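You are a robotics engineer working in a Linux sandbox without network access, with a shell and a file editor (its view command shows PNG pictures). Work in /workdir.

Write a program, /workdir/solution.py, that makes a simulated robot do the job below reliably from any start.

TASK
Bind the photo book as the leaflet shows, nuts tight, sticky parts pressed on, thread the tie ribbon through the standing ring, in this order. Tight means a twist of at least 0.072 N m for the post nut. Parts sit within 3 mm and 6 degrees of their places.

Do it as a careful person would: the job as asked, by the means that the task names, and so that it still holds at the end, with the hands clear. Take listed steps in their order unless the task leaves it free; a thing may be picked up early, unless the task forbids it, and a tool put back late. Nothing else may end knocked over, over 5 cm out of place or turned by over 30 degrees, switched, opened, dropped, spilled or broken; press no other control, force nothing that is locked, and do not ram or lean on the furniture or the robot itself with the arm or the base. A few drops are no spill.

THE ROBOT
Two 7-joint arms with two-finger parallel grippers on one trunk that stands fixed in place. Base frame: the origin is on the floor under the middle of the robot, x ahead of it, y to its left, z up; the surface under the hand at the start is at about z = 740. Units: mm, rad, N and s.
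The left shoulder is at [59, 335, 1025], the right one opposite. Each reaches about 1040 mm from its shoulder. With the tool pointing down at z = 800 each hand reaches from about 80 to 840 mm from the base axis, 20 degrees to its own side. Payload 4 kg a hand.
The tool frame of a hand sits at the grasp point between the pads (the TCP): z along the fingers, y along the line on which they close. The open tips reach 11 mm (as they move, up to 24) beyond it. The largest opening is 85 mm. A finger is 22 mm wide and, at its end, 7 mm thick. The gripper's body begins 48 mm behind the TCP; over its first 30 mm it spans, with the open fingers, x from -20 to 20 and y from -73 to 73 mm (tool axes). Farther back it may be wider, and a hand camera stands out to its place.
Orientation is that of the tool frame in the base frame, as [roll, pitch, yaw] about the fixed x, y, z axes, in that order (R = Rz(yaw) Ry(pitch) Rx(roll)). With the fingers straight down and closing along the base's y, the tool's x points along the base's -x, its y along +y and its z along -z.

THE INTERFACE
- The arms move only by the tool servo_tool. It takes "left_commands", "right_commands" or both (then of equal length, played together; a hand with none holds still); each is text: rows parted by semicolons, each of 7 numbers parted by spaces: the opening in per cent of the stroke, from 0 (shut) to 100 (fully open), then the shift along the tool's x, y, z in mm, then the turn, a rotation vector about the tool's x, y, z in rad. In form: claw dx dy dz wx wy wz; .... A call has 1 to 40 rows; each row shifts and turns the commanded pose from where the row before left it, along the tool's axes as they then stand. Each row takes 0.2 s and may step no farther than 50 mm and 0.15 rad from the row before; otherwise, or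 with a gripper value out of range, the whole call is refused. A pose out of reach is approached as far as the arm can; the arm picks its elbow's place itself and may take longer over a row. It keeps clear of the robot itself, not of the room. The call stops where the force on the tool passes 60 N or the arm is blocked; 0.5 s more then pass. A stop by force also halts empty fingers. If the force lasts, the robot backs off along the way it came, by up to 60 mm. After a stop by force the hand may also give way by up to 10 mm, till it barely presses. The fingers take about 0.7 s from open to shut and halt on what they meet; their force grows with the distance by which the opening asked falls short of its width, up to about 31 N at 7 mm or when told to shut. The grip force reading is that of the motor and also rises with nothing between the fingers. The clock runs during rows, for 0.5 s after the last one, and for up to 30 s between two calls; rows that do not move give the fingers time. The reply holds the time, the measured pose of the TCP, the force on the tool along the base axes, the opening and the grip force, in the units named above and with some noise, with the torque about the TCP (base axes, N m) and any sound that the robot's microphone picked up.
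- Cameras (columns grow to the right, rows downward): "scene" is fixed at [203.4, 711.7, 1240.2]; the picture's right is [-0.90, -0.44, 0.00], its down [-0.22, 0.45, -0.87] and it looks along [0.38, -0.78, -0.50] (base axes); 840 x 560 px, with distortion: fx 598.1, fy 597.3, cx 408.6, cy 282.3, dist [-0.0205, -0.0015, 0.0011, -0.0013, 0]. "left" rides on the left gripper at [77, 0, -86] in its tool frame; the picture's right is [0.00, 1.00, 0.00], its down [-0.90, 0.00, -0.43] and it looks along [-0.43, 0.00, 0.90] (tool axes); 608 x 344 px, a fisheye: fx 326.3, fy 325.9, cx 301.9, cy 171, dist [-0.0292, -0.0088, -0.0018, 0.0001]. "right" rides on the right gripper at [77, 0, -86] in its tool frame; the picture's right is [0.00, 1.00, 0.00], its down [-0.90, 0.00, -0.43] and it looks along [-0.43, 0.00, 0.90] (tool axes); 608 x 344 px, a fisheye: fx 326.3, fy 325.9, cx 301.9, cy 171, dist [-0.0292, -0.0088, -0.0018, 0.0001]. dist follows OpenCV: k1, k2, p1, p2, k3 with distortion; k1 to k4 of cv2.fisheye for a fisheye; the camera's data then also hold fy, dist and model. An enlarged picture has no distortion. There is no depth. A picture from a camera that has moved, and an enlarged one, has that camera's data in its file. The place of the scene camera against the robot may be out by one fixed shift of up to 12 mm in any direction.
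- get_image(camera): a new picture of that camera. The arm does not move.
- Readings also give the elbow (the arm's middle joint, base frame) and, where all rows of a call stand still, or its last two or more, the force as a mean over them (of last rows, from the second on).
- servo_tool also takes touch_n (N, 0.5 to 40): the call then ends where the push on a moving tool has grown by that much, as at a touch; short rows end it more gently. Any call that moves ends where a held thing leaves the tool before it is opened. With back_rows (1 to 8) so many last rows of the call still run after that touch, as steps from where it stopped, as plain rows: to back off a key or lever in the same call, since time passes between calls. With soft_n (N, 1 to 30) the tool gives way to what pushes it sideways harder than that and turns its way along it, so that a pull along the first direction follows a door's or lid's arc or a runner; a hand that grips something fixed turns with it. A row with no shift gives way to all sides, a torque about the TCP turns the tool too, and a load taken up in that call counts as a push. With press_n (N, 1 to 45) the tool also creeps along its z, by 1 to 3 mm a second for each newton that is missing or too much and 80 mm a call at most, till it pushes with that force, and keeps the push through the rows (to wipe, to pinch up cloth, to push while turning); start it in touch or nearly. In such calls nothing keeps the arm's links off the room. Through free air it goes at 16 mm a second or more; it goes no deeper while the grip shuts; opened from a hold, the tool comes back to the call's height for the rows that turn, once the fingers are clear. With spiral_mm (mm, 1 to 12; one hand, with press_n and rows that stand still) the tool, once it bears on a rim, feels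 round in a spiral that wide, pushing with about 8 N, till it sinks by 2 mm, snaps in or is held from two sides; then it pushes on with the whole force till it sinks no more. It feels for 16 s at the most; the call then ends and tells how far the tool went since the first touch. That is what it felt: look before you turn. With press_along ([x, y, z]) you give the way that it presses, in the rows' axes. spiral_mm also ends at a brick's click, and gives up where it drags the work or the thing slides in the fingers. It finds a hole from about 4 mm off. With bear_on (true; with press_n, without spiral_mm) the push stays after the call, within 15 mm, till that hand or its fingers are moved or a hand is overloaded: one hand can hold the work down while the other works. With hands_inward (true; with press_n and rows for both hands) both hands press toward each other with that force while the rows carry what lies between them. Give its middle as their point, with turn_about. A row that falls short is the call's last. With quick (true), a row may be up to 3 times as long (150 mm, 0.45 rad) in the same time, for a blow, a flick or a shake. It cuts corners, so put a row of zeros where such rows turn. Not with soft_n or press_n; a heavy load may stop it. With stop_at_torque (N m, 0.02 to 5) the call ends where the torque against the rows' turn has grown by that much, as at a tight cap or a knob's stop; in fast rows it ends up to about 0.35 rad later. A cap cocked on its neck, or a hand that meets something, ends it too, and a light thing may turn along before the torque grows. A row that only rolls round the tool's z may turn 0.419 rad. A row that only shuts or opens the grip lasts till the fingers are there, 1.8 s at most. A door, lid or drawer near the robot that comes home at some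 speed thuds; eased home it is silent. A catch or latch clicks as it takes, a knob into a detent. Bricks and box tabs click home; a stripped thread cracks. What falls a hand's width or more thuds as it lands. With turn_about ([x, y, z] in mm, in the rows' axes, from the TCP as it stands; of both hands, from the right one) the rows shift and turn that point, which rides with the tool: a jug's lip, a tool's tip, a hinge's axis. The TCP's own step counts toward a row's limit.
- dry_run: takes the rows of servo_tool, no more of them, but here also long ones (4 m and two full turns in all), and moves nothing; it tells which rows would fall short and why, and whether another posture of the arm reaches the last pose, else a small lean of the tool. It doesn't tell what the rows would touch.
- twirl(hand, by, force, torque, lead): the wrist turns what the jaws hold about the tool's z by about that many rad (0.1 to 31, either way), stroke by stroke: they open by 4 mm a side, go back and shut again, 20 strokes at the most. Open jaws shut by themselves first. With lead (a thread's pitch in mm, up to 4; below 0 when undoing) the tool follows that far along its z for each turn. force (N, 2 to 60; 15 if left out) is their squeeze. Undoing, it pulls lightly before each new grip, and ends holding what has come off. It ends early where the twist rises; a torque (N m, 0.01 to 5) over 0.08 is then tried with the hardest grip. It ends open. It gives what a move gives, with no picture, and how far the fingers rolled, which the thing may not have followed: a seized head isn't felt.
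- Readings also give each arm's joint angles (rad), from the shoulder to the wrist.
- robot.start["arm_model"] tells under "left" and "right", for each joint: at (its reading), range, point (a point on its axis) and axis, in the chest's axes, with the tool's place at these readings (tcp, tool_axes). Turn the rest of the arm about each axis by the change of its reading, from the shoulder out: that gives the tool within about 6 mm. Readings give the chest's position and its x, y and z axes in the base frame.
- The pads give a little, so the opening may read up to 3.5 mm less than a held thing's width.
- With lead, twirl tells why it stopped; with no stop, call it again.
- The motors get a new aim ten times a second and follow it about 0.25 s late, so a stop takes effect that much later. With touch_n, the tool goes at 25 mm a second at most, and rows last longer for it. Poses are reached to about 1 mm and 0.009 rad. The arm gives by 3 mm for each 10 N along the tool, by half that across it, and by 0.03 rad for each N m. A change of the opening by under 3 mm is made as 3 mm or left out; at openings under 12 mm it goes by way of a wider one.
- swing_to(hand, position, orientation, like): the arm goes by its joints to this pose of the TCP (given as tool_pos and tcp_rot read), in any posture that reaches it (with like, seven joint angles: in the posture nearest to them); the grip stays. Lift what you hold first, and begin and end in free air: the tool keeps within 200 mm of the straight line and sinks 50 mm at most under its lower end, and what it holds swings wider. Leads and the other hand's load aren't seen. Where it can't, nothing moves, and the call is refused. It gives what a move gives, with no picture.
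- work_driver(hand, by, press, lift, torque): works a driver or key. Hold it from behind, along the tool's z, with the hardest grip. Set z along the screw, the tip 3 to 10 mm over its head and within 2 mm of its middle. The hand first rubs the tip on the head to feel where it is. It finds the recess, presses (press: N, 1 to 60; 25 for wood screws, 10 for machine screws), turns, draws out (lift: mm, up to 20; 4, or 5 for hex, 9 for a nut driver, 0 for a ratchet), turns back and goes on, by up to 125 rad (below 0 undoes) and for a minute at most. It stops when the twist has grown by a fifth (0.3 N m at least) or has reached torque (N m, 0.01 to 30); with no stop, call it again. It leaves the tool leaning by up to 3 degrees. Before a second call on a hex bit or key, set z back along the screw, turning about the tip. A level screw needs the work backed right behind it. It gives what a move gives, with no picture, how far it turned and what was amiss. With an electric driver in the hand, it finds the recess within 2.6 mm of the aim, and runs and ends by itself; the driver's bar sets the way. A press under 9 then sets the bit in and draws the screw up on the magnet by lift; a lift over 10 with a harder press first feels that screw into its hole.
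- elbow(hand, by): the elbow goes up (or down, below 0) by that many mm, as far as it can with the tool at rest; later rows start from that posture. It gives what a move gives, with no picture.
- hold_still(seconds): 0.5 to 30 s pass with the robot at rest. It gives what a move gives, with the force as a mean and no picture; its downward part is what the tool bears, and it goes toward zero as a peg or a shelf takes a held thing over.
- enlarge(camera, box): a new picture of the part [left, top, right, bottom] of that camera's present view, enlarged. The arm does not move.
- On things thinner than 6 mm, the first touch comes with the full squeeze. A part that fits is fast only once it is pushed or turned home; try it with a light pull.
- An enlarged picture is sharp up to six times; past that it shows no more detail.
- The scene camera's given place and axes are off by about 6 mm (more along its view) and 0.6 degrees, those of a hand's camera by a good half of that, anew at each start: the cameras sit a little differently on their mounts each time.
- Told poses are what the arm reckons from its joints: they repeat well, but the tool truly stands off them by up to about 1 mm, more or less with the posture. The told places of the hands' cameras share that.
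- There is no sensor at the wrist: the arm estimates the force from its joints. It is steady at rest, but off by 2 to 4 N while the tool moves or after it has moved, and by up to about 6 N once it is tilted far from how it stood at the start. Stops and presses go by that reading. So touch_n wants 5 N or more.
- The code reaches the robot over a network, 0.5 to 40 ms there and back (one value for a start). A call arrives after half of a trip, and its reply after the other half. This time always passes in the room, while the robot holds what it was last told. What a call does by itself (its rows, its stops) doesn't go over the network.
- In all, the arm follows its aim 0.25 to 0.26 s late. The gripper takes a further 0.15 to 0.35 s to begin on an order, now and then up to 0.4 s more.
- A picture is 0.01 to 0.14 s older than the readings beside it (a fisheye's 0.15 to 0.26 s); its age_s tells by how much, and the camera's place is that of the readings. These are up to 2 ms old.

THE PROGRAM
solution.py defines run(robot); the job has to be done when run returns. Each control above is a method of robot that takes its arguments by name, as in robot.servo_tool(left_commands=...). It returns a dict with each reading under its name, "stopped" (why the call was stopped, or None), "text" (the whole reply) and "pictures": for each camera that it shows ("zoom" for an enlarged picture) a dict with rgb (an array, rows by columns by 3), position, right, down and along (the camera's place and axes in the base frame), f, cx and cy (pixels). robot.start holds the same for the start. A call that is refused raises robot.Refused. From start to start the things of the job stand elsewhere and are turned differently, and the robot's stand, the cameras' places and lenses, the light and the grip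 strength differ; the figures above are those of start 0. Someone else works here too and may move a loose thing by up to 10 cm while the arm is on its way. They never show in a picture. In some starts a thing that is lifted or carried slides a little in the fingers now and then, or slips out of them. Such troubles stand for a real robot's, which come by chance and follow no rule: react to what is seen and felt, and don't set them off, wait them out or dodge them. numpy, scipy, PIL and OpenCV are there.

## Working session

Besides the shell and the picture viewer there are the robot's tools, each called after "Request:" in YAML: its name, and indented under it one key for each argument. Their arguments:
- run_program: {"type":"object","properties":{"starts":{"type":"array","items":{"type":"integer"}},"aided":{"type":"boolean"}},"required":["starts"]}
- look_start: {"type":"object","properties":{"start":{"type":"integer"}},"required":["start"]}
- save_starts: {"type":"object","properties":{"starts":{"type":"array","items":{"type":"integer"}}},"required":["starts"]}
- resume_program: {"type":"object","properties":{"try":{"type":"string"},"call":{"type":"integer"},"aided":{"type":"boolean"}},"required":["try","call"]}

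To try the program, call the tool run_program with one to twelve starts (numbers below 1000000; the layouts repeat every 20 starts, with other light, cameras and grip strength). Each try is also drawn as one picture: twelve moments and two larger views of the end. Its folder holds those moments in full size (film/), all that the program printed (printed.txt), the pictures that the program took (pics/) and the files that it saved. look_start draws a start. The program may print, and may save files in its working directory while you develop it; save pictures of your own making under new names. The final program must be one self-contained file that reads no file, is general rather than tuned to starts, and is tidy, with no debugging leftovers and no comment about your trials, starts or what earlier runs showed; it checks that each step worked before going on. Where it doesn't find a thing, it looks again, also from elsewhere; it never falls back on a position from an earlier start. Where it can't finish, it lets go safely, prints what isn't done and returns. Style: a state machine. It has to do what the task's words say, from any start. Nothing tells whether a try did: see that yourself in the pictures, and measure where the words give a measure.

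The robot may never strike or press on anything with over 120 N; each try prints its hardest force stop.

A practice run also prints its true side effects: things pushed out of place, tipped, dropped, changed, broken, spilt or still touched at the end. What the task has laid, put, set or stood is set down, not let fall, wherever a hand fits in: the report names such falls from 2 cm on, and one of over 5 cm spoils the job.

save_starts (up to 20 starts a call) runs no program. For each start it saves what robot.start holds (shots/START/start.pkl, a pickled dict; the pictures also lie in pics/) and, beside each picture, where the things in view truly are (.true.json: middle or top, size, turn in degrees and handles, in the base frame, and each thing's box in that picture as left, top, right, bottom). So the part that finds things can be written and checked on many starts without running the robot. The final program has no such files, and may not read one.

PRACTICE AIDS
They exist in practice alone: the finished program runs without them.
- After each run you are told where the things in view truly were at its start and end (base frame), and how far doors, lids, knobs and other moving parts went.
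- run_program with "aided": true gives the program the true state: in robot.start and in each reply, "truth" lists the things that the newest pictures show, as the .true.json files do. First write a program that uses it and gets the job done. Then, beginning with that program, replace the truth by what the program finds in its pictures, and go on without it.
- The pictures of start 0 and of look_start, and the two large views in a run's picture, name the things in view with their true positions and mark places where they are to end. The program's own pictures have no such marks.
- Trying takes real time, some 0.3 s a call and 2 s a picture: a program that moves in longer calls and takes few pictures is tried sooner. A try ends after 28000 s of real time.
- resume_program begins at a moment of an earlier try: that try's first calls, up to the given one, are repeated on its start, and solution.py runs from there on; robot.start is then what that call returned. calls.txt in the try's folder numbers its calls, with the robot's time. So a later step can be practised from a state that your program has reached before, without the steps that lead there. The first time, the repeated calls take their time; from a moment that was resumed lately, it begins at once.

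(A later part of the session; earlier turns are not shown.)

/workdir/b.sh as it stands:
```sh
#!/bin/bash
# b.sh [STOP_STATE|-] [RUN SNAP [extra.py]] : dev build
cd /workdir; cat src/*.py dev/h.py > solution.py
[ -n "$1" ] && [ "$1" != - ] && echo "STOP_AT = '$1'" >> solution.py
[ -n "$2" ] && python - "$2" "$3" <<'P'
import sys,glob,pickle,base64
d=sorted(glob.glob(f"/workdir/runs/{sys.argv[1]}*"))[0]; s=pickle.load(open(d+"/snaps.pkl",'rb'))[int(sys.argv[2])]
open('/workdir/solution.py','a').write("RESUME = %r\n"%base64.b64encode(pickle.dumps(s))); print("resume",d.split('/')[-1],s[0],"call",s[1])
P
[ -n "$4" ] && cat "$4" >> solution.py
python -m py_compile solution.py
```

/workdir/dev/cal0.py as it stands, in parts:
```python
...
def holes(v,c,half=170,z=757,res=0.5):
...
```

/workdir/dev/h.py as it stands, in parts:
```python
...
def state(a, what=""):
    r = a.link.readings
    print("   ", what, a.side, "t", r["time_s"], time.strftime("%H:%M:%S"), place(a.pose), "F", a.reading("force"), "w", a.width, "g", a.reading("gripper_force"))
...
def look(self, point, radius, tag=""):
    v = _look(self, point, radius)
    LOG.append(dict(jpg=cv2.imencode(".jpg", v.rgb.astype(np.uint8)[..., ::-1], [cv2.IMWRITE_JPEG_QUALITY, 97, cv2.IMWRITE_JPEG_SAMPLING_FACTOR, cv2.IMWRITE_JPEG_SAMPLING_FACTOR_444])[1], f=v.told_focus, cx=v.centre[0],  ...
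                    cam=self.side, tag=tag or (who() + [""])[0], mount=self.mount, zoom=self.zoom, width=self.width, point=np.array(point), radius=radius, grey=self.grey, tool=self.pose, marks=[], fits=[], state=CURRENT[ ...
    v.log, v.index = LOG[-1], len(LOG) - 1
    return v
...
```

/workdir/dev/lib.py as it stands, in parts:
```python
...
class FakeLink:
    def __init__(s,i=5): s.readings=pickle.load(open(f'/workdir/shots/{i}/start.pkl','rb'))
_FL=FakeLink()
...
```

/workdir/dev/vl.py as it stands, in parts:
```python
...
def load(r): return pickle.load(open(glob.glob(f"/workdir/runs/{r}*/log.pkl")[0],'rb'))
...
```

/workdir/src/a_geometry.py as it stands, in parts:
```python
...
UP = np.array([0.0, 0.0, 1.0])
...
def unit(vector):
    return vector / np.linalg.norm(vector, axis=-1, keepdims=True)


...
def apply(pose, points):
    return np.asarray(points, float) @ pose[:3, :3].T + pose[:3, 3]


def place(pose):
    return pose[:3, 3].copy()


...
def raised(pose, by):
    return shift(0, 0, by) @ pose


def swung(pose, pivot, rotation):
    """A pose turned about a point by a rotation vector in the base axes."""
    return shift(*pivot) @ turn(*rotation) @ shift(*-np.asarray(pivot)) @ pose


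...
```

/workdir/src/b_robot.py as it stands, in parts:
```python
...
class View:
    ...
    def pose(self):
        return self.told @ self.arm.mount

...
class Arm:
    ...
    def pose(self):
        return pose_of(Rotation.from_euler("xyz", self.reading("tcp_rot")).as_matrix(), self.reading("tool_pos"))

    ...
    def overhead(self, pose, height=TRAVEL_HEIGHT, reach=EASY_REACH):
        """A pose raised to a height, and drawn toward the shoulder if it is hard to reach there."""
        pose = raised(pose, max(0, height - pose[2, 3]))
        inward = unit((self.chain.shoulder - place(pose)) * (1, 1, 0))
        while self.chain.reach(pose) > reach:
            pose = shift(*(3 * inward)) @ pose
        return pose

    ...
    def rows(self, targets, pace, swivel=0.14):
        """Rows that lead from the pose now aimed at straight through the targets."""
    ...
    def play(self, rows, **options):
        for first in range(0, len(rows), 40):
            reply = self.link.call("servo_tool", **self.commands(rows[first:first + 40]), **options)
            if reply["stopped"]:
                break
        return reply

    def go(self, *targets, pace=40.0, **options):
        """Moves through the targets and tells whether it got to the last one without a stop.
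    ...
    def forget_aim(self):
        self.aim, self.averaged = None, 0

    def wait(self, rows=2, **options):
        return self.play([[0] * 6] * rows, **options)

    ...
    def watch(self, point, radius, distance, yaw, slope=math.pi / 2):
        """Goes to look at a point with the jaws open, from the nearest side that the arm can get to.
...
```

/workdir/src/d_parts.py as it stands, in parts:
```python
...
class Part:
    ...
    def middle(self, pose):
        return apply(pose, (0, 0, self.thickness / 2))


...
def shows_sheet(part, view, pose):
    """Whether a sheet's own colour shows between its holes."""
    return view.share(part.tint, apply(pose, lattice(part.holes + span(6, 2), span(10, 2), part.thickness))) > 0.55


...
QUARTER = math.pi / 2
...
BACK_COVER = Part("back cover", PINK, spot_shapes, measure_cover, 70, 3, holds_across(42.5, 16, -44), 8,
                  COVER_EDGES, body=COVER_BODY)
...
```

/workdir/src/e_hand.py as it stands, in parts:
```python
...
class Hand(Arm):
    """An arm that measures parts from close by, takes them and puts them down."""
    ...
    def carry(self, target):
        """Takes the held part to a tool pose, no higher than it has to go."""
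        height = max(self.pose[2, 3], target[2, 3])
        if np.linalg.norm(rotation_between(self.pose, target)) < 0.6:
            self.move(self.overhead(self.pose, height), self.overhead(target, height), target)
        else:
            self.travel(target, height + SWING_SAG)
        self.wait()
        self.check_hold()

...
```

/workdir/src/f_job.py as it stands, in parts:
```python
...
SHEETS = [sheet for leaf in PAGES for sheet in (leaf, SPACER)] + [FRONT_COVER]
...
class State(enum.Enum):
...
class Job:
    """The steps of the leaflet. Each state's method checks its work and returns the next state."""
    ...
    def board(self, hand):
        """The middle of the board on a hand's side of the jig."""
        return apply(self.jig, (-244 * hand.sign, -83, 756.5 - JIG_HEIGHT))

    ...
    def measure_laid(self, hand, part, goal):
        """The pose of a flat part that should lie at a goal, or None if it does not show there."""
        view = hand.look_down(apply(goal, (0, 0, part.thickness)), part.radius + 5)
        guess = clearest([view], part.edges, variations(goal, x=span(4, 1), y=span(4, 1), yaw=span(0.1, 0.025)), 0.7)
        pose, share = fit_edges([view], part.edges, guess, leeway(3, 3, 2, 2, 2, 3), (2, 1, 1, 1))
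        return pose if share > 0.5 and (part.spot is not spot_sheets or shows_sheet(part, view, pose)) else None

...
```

```bash
cd /workdir; cat src/c_measure.py | sed -n 1,330p
```

```text
# ---------------------------------------------------------------- measuring in pictures

HOLE_RADIUS = 3.1
HOLE_SPACING = 38.0
BRINK_CONTRAST = 0.1


def table_grey(views):
    """The chroma of the table, which is the commonest of the nearly grey ones."""
    colours = np.concatenate([cv2.blur(view.rgb, (5, 5))[::4, ::4].reshape(-1, 3) for view in views])
    shades = chroma(colours[(colours.max(1) < 248) & (colours.min(1) > 70)])
    counts, reds, blues = np.histogram2d(*shades.T, bins=(50, 36), range=((-0.2, 0.3), (-0.2, 0.16)))
    if counts.sum() < 100:
        raise Trouble("the table does not show")
    red, blue = np.unravel_index(ndimage.gaussian_filter(counts, 1).argmax(), counts.shape)
    return np.median(shades[np.linalg.norm(shades - (reds[red], blues[blue]), axis=1) < 0.03], 0)


def disc(diameter):
    size = 2 * round(diameter / 2) + 1
    return cv2.getStructuringElement(cv2.MORPH_ELLIPSE, (size, size))


def solid(view, tint, gaps, lines=0.0):
    """The mask of a tint with narrow gaps closed and thin lines left out; both widths are in mm."""
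    pixels_per_mm = view.focus / np.linalg.norm(view.middle - view.eye)
    closed = cv2.morphologyEx(view.mask(tint), cv2.MORPH_CLOSE, disc(gaps * pixels_per_mm))
    return cv2.morphologyEx(closed, cv2.MORPH_OPEN, disc(lines * pixels_per_mm))


def patches(view, mask, z, least, most=math.inf):
    """The connected parts of a mask whose area lies between two bounds, as one point per square mm."""
    points = grid_on(level(*view.middle[:2], z), 1.2 * view.radius, 1.0)
    count, labels, sizes, _ = cv2.connectedComponentsWithStats((view.sample(points, mask) > 0.5).astype(np.uint8))
    return [points[labels == k] for k in range(1, count) if least <= sizes[k, cv2.CC_STAT_AREA] <= most]


def peaks(strength, offsets, favour=1.0):
    """For each row, where between the offsets its most favoured peak lies, and how high that is."""
    summits = strength * (strength == ndimage.maximum_filter1d(strength, 3, axis=1))
    rows, best = np.arange(len(strength)), (summits * favour)[:, 1:-1].argmax(1) + 1
    before, top, after = (strength[rows, best + k] for k in (-1, 0, 1))
    between = np.clip(0.5 * (after - before) / np.maximum(2 * top - before - after, 1e-6), -1, 1)
    return offsets[best] + between * (offsets[1] - offsets[0]), top


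def robust_solve(matrix, wanted, scale, prior=1e-3):
    """Least squares that gives little weight to rows that miss by much more than the scale."""
    weights = np.ones(len(wanted))
    for widening in (4, 2, 1, 1, 1):
        weighted = matrix.T * weights
        solution = np.linalg.solve(weighted @ matrix + np.eye(matrix.shape[1]) * prior, weighted @ wanted)
        misses = wanted - matrix @ solution
        weights = 1 / (1 + (misses / (scale * widening)) ** 2) ** 2
    return solution, misses


def crossing(sights):
    """The point at which the rays from several views through their points come closest together."""
    matrix, wanted = 1e-3 * np.eye(3), 1e-3 * sights[0][1]
    for view, point in sights:
        ray = unit(point - view.eye)
        across = np.eye(3) - np.outer(ray, ray)
        matrix, wanted = matrix + across, wanted + across @ point
    return np.linalg.solve(matrix, wanted)


def fit_hole(view, plane):
    """The middle of the hole that lies near the origin of a plane, or None."""
    spokes, radii = around(40), np.arange(1.4, 5.2, 0.08)
    for _ in range(3):
        colours = view.sample(apply(plane, radii[None, :, None] * spokes[:, None]))
        face = np.median(colours[:, -8:].reshape(-1, 3), 0)
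        unlike = np.minimum(np.linalg.norm(colours - face, axis=2), 0.45 * np.linalg.norm(face))
        brink, _ = peaks(-ndimage.gaussian_filter1d(unlike, 2, axis=1, order=1, mode="nearest"), radii)
        (x, y, radius), misses = robust_solve(np.c_[spokes[:, :2], np.ones(len(spokes))], brink, 0.15)
        plane = plane @ shift(x, y, 0)
    round_enough = abs(radius - HOLE_RADIUS) < 0.5 and np.mean(abs(misses) < 0.2) > 0.7
    return place(plane) if round_enough else None


def find_holes(view, plane, half):
    """The middles of the binding holes in a square of a plane."""
    step = 0.7
    points = grid_on(plane, half, step)
    picture = np.log(cv2.GaussianBlur(view.sample(points), (0, 0), 0.8) + 15)

    def at_radius(radius, count):
        return [np.roll(picture, np.round(spoke[:2] * radius / step).astype(int), (0, 1)) for spoke in around(count)]

    def distance(a, b):
        return cv2.transform(cv2.absdiff(a, b), np.ones((1, 3)))

    border = at_radius(4.9, 10)
    face = sum(border) / len(border)
    score = (np.min([distance(inner, face) for inner in at_radius(1.9, 6)], 0)
             - np.max([distance(outer, face) for outer in border], 0))
    spots = (score > 0.25) & (score == cv2.dilate(score, np.ones((9, 9), np.uint8)))
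    holes = [fit_hole(view, pose_of(plane[:3, :3], point)) for point in points[spots]]
    return [hole for hole in holes if hole is not None]


def hole_pairs(holes, within=1.2):
    return [(a, b) for a, b in itertools.combinations(range(len(holes)), 2)
            if abs(np.linalg.norm(holes[a] - holes[b]) - HOLE_SPACING) < within]


def calibrate(arm, views, middle):
    """Finds how a camera really sits on its hand, from the same holes seen from several sides."""
    holes, sightings = [], []
    for index, view in enumerate(views):
        found = find_holes(view, level(*middle), 170)
        for hole in (found[k] for k in set(itertools.chain(*hole_pairs(found, 2.5)))):
            same = [k for k, known in enumerate(holes) if gap(hole, known) < 15]
            if not same:
                holes.append(hole)
            sightings.append((index, same[0] if same else len(holes) - 1, *view.project(hole)))
    sightings = np.array(sightings).reshape(-1, 4)
    counts = np.bincount(sightings[:, 1].astype(int), minlength=len(holes))
    sightings = sightings[counts[sightings[:, 1].astype(int)] >= 3]
    if len(sightings) < 16:
        raise Trouble(f"the {arm.side} camera sees too few holes to measure itself by")
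    in_view, of_hole = sightings[:, :2].astype(int).T
    pairs = np.array([pair for pair in hole_pairs(holes, 2.5) if counts[list(pair)].min() >= 3], int).reshape(-1, 2)
    expected = np.array([4, 4, 6, 0.008, 0.008, 0.008, 0.004, 0.7])

    def misses(unknowns):
        mount = unknowns * expected
        arm.mount, arm.zoom = nudge(mount[:6]), 1 + mount[6]
        points = np.concatenate([view.on_plane(sightings[in_view == k, 2:], middle[2] + mount[7])[:, :2]
                                 for k, view in enumerate(views)])
        means = np.stack([np.bincount(of_hole, points[:, k], len(holes)) for k in (0, 1)], 1) / counts[:, None]
        spacings = np.linalg.norm(means[pairs[:, 0]] - means[pairs[:, 1]], axis=1)
        return np.r_[(points - means[of_hole]).ravel() / 0.15, (spacings - HOLE_SPACING) / 0.03, unknowns]

    solution = optimize.least_squares(misses, np.zeros(8), loss="soft_l1").x
    if np.median(abs(misses(solution))) > 2:
        arm.mount, arm.zoom = np.eye(4), 1.0
        raise Trouble(f"the pictures of the {arm.side} camera do not agree")


# An edge is a row of: a point, the way to search across it, its own direction, the depth of the
# side face below it, and how far it lies from other edges that could be mistaken for it.

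def edge_rows(points, across, along, depth=0.0, room=99.0):
    count = len(points)
    return np.c_[points, np.broadcast_to(across, (count, 3)), np.broadcast_to(along, (count, 3)),
                 np.broadcast_to(depth, count), np.broadcast_to(room, count)]


def polygon(corners, z, depth, step=2.0, room=99.0):
    """The edges along an anticlockwise outline of a top face."""
    corners = np.c_[np.array(corners, float), np.full(len(corners), z)]
    sides = []
    for start, end in zip(corners, np.roll(corners, -1, 0)):
        count, along = max(1, round(np.linalg.norm(end - start) / step)), unit(end - start)
        points = start + np.outer((np.arange(count) + 0.5) / count, end - start)
        sides.append(edge_rows(points, np.cross(along, UP), along, depth, room))
    return np.concatenate(sides)


def rectangle(length, width, z, depth, step=2.0, middle=(0, 0), room=99.0):
    corners = np.array([(1, 1), (-1, 1), (-1, -1), (1, -1)]) * (length / 2, width / 2) + middle
    return polygon(corners, z, depth, step, room)


def circle(middle, radius, inward=False, count=24, room=99.0):
    spokes = around(count)
    return edge_rows(middle + radius * spokes, -spokes if inward else spokes, np.cross(UP, spokes), 0, room)


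def cylinder_sides(eye, foot, radius, heights):
    """The two lines in which an upright cylinder shows against what is behind it, searched from outside."""
    sideways = unit(np.cross(UP, eye - foot))
    return np.concatenate([edge_rows(foot + sign * radius * sideways + np.outer(heights, UP), -sign * sideways, UP)
                           for sign in (1, -1)])


def edge_sightings(view, edges, pose, reach):
    """Searches across edges for the first change of colour.

    Each find gives a row: how a shift and a turn of the pose move the edge in the picture, how far
    it has to move, and the contrast.
    """
    if callable(edges):
        edges = edges(apply(inverse(pose), view.eye))
    points, across = apply(pose, edges[:, :3]), edges[:, 3:6] @ pose[:3, :3].T
    sight = view.eye - points
    side_seen = edges[:, 9] * (sight * across).sum(1) / np.maximum(sight @ pose[:3, 2], 1)
    usable = (view.shows(points + reach * across) & view.shows(points - reach * across)
              & (side_seen < 0.4) & (reach <= edges[:, 10]))
    if not usable.any():
        return np.zeros((0, 8))
    edges, points, across = edges[usable], points[usable], across[usable]
    along, offsets = edges[:, 6:9] @ pose[:3, :3].T, np.linspace(-reach, reach, 41)
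    lines = points[:, None] + offsets[None, :, None] * across[:, None]
    colours = sum(view.sample(lines + k * along[:, None]) for k in (-0.25, 0, 0.25)) / 3
    blur = max(1.0, np.linalg.norm(sight, axis=1).mean() / view.focus / (offsets[1] - offsets[0]))
    slopes = ndimage.gaussian_filter1d(colours, blur, axis=1, order=1, mode="nearest") * blur
    strength = np.linalg.norm(slopes - 0.5 * slopes.mean(2, keepdims=True), axis=2)
    strength *= 100 / (colours[:, :3].mean((1, 2))[:, None] + 30)
    crossed = np.cumsum(np.maximum(strength - 0.6, 0), 1) / blur
    found, contrast = peaks(strength, offsets, np.exp(-0.5 * (offsets / reach) ** 2 - crossed / 12))
    normals = unit(np.cross(points + found[:, None] * across - view.eye, along))
    local = normals @ pose[:3, :3]
    return np.c_[local, np.cross(edges[:, :3], local), ((view.eye - points) * normals).sum(1), contrast]


def leeway(x, y, z, roll, pitch, yaw):
    """How far a guessed pose may be off, in mm and degrees along its own axes."""
    return np.maximum([x, y, z, *np.radians([roll, pitch, yaw])], 1e-6)


LYING = leeway(10, 10, 0, 0, 0, 20)
LYING_AT_ANY_HEIGHT = leeway(10, 10, 5, 0, 0, 20)
ANY_WAY = leeway(10, 10, 5, 10, 10, 20)
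BETWEEN_PADS = leeway(3, 0.5, 1, 0.5, 2, 0.3)


def fit_edges(views, edges, guess, freedom=LYING, reaches=(4, 2, 1)):
    """Moves a pose until the edges lie on those in the pictures. Also tells the share that then does."""
    pose, moved = guess, np.zeros(6)
    for reach in reaches:
        rows = np.concatenate([edge_sightings(view, edges, pose, reach) for view in views])
        clear = rows[rows[:, 7] > 1.0]
        if len(clear) < 8:
            return pose, 0.0
        moved, misses = robust_solve(clear[:, :6], clear[:, 6] + clear[:, :6] @ moved, 0.1 + reach / 6,
                                     (0.3 + reach / 5) ** 2 / freedom ** 2)
        pose = guess @ nudge(moved)
    return pose, np.sum(abs(misses) < 0.35) / len(rows)


def clearest(views, edges, poses, slack=0.4):
    """Of several poses, the one at which the edges show most clearly, give or take some slack."""
    scores = np.zeros(len(poses))
    for view in views:
        rows = edges(apply(inverse(poses[len(poses) // 2]), view.eye)) if callable(edges) else edges
        axes = poses[:, :3, :3].transpose(0, 2, 1)
        points, across = rows[:, :3] @ axes + poses[:, None, :3, 3], rows[:, 3:6] @ axes
        before, beyond = view.sample(points - slack * across), view.sample(points + slack * across)
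        change = beyond - before
        contrast = np.linalg.norm(change - 0.5 * change.mean(2, keepdims=True), axis=2) / (before.mean(2) + beyond.mean(2) + 60)
        scores += (contrast / (contrast + 0.06) * view.shows(points)).mean(1)
    return poses[scores.argmax()]


def best_cover(view, mask, edges, poses, slack):
    """Of several poses, the one at which a mask best fills the edges and ends at them, and how well."""
    probes = np.r_[edges[:, :3] - slack * edges[:, 3:6], edges[:, :3] + slack * edges[:, 3:6]]
    points = probes @ poses[:, :3, :3].transpose(0, 2, 1) + poses[:, None, :3, 3]
    inside, outside = np.split(view.sample(points, cv2.GaussianBlur(mask, (0, 0), 2)), 2, 1)
    scores = (inside - outside).mean(1)
    return poses[scores.argmax()], scores.max()


def distance_outside(view, tint):
    """For each pixel, how many mm it lies outside the things of a tint."""
    inside = ndimage.binary_fill_holes(solid(view, tint, 3.5, 3.2) > 0.5).astype(np.uint8)
    pixels = cv2.distanceTransform(1 - inside, cv2.DIST_L2, 5) - cv2.distanceTransform(inside, cv2.DIST_L2, 5)
    return cv2.GaussianBlur(np.clip(pixels, -999, 999), (0, 0), 1) * (np.linalg.norm(view.middle - view.eye) / view.focus)


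def outline_misses(view, distances, corners, poses):
    """For poses of a convex body, how far points along its outline lie outside a silhouette."""
    pixels = view.project(corners @ poses[:, :3, :3].transpose(0, 2, 1) + poses[:, None, :3, 3])
    hull = np.take_along_axis(pixels, (pixels @ around(24)[:, :2].T).argmax(1)[..., None], 1)
    hull = np.concatenate([hull, hull[:, :1]], 1)
    ends = np.cumsum(np.linalg.norm(np.diff(hull, axis=1), axis=2) + 1e-6, 1)
    marks = ends[:, -1:] * (np.arange(40) + 0.5) / 40
    side = (marks[..., None] > ends[:, None]).sum(2)[..., None]
    start, end = np.take_along_axis(hull, side, 1), np.take_along_axis(hull, side + 1, 1)
    points = end - unit(end - start + 1e-9) * (np.take_along_axis(ends, side[..., 0], 1) - marks)[..., None]
    return ndimage.map_coordinates(distances, points.T[::-1], float, 1, "nearest").T


def fit_body(views, tint, corners, guesses, tries=8):
    """The pose at which a convex body's outlines lie on the silhouettes, and the share of them that does."""
    maps = [distance_outside(view, tint) for view in views]

    def misses(poses):
        return np.concatenate([outline_misses(view, distances, corners, poses) for view, distances in zip(views, maps)], 1)

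    def costs(poses, scale):
        return np.log1p((misses(poses) / scale) ** 2).mean(1)

    steps = np.array([0.2, 0.2, 0.2, 0.02, 0.02, 0.02])
    probes = np.array([nudge(sign * step) for sign in (1, -1) for step in np.diag(steps)])
    poses = np.array(guesses)[np.argsort(costs(np.array(guesses), 1.5))[:tries]]
    for scale in (2, 2, 1.5, 1, 1, 0.7, 0.5, 0.4, 0.3, 0.3):
        for pose in poses:
            ahead, behind = np.split(misses(pose @ probes), 2)
            move, _ = robust_solve((ahead - behind).T / 2, -(ahead + behind).mean(0) / 2, scale, 0.01)
            pose[:] = pose @ nudge(np.clip(move, -12, 12) * steps)
    pose = poses[costs(poses, 0.3).argmin()]
    return pose, np.mean(abs(misses(pose[None])) < 0.6)



def brinks(views, middle, half, heights):
    """Points around a place at which all views show the same edge: the brinks of the things there."""
    pictures = [np.log(cv2.GaussianBlur(view.rgb, (0, 0), 1.2) + 20) for view in views]
    ground, likeness = grid_on(level(*middle[:2], 0), half, 0.5), []

    def product(a, b):
        return cv2.GaussianBlur(np.einsum("ijk,ijk->ij", a, b), (0, 0), 1.5)

    for z in heights:
        flats = [view.sample(ground + z * UP, picture) for view, picture in zip(views, pictures)]
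        slopes = [np.dstack([cv2.Sobel(flat, cv2.CV_32F, *order, scale=1 / 8) for order in ((0, 1), (1, 0))]) for flat in flats]
        sizes = [np.sqrt(product(slope, slope)) for slope in slopes]
        alike = np.min([product(slopes[a], slopes[b]) / (sizes[a] * sizes[b] + BRINK_CONTRAST ** 2)
                        for a, b in itertools.combinations(range(len(views)), 2)], 0)
        likeness.append(alike * np.all([view.shows(ground + z * UP, 12) for view in views], 0))
    likeness = np.array(likeness)
    best = (likeness > 0.55) & (likeness == likeness.max(0)) & (likeness > 0.85 * cv2.dilate(likeness.max(0), disc(4)))
    levels, rows, columns = np.nonzero(best)
    return ground[rows, columns] + np.outer(heights[levels], UP)
```

```bash
cd /workdir; python - <<'E'
import re
p='src/f_job.py'; s=open(p).read()
s=s.replace("""        return pose if share > 0.5 and (part.spot is not spot_sheets or shows_sheet(part, view, pose)) else None""","""        return pose if share > 0.5 and (part not in (BACK_COVER, *SHEETS) or shows_sheet(part, view, pose)) else None""")
open(p,'w').write(s)
p='src/e_hand.py'; s=open(p).read()
s=s.replace("""self.move(self.overhead(self.pose, height), self.overhead(target, height), target)""","""self.move(self.overhead(self.pose, height), self.overhead(target, height), target, pace=20)""")
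open(p,'w').write(s)
p='src/d_parts.py'; s=open(p).read()
s=s.replace('''"""Whether a sheet's own colour shows between its holes."""''','''"""Whether a sheet's own colour shows between its holes, or else in its middle."""''')
open(p,'w').write(s)
import pickle
for i in (15,35,55,75):
    st=pickle.load(open(f'shots/{i}/start.pkl','rb')); print(i, st['pictures']['left']['f'], st['pictures']['scene']['f'])
E
cat > dev/x9.py <<'E'
# peel experiments on layout 15; other starts do the whole job
VARIANT = [None]
_run = run
def run(robot):
    VARIANT[0] = KEYS.get(round(robot.start["pictures"]["scene"]["f"], 1))
    return _run(robot)
def _lift(hand, part, pose):
    v = VARIANT[0]
    way = -pose[:3, 0] * (1, 1, 0) if part is BACK_COVER else np.array([-1.0, 0, 0])
    way = unit(way); pivot = apply(pose, (-54, 0, 0)) if part is BACK_COVER else place(pose) + 15 * way
    axis, start = np.cross(UP, way), hand.pose
    up, angle = {15: (0.7, 35), 35: (6, 45), 55: (2.5, 20), 75: (0, 0)}[v]
    hand.look(part.middle(pose), part.radius + 25, "gripped")
    if angle:
        hand.go(raised(start, up), pace=2)
        ok = hand.go(*[raised(swung(start, pivot, axis * math.radians(a)), up) for a in np.linspace(0, angle, 15)[1:]], pace=3, touch_n=8)
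        state(hand, "tilted %s" % ok); hand.look(part.middle(pose), part.radius + 25, "tilted")
        hand.go(raised(hand.pose, 35), pace=5); hand.wait(); hand.look(part.middle(pose) + 35 * UP, part.radius + 25, "lifted")
        hand.go(raised(start, 45), pace=10)
    else:
        hand.go(*[raised(swung(start, place(pose), UP * math.radians(a)), 0) for a in (5, -5, 0)], pace=3)
        hand.play(hand.rows([raised(start, 45)], 150), quick=True); hand.forget_aim()
    hand.wait(); hand.look(part.middle(pose) + 45 * UP, part.radius + 25, "level")
_take = Hand.take
def _take2(self, sighting, grip):
    if VARIANT[0] is None: return _take(self, sighting, grip)
    move = self.move
    def _m(*t, pace=40.0):
        if pace == 8 and self.part is not None: return _lift(self, self.part, self.pose @ self.hold)
        return move(*t, pace=pace)
    self.move = _m
    try: _take(self, sighting, grip)
    finally: del self.move
Hand.take = _take2
_nut = Job.park_nut
def _park_nut(self):
    if VARIANT[0] is None: return _nut(self)
    self.right.watch(self.board(self.right), 150, 300, -QUARTER); return State.DONE
Job.park_nut = _park_nut
E
python - <<'E'
import pickle
k={round(pickle.load(open(f'/workdir/shots/{i}/start.pkl','rb'))['pictures']['scene']['f'],1):i for i in (15,35,55,75)}
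open('/workdir/dev/x9.py','a').write(f"KEYS = {k}\n"); print(k)
for i in (0,2,5,8,9,12,14,17): print(i, round(pickle.load(open(f'/workdir/shots/{i}/start.pkl','rb'))['pictures']['scene']['f'],1))
E
./b.sh - "" "" dev/x9.py
```

```text
15 326.3 482.5
35 326.3 539.3
55 326.3 544.0
75 326.3 482.6
{482.5: 15, 539.3: 35, 544.0: 55, 482.6: 75}
0 598.1
2 762.5
5 597.3
8 549.4
9 576.8
12 474.4
14 625.9
17 519.7
```

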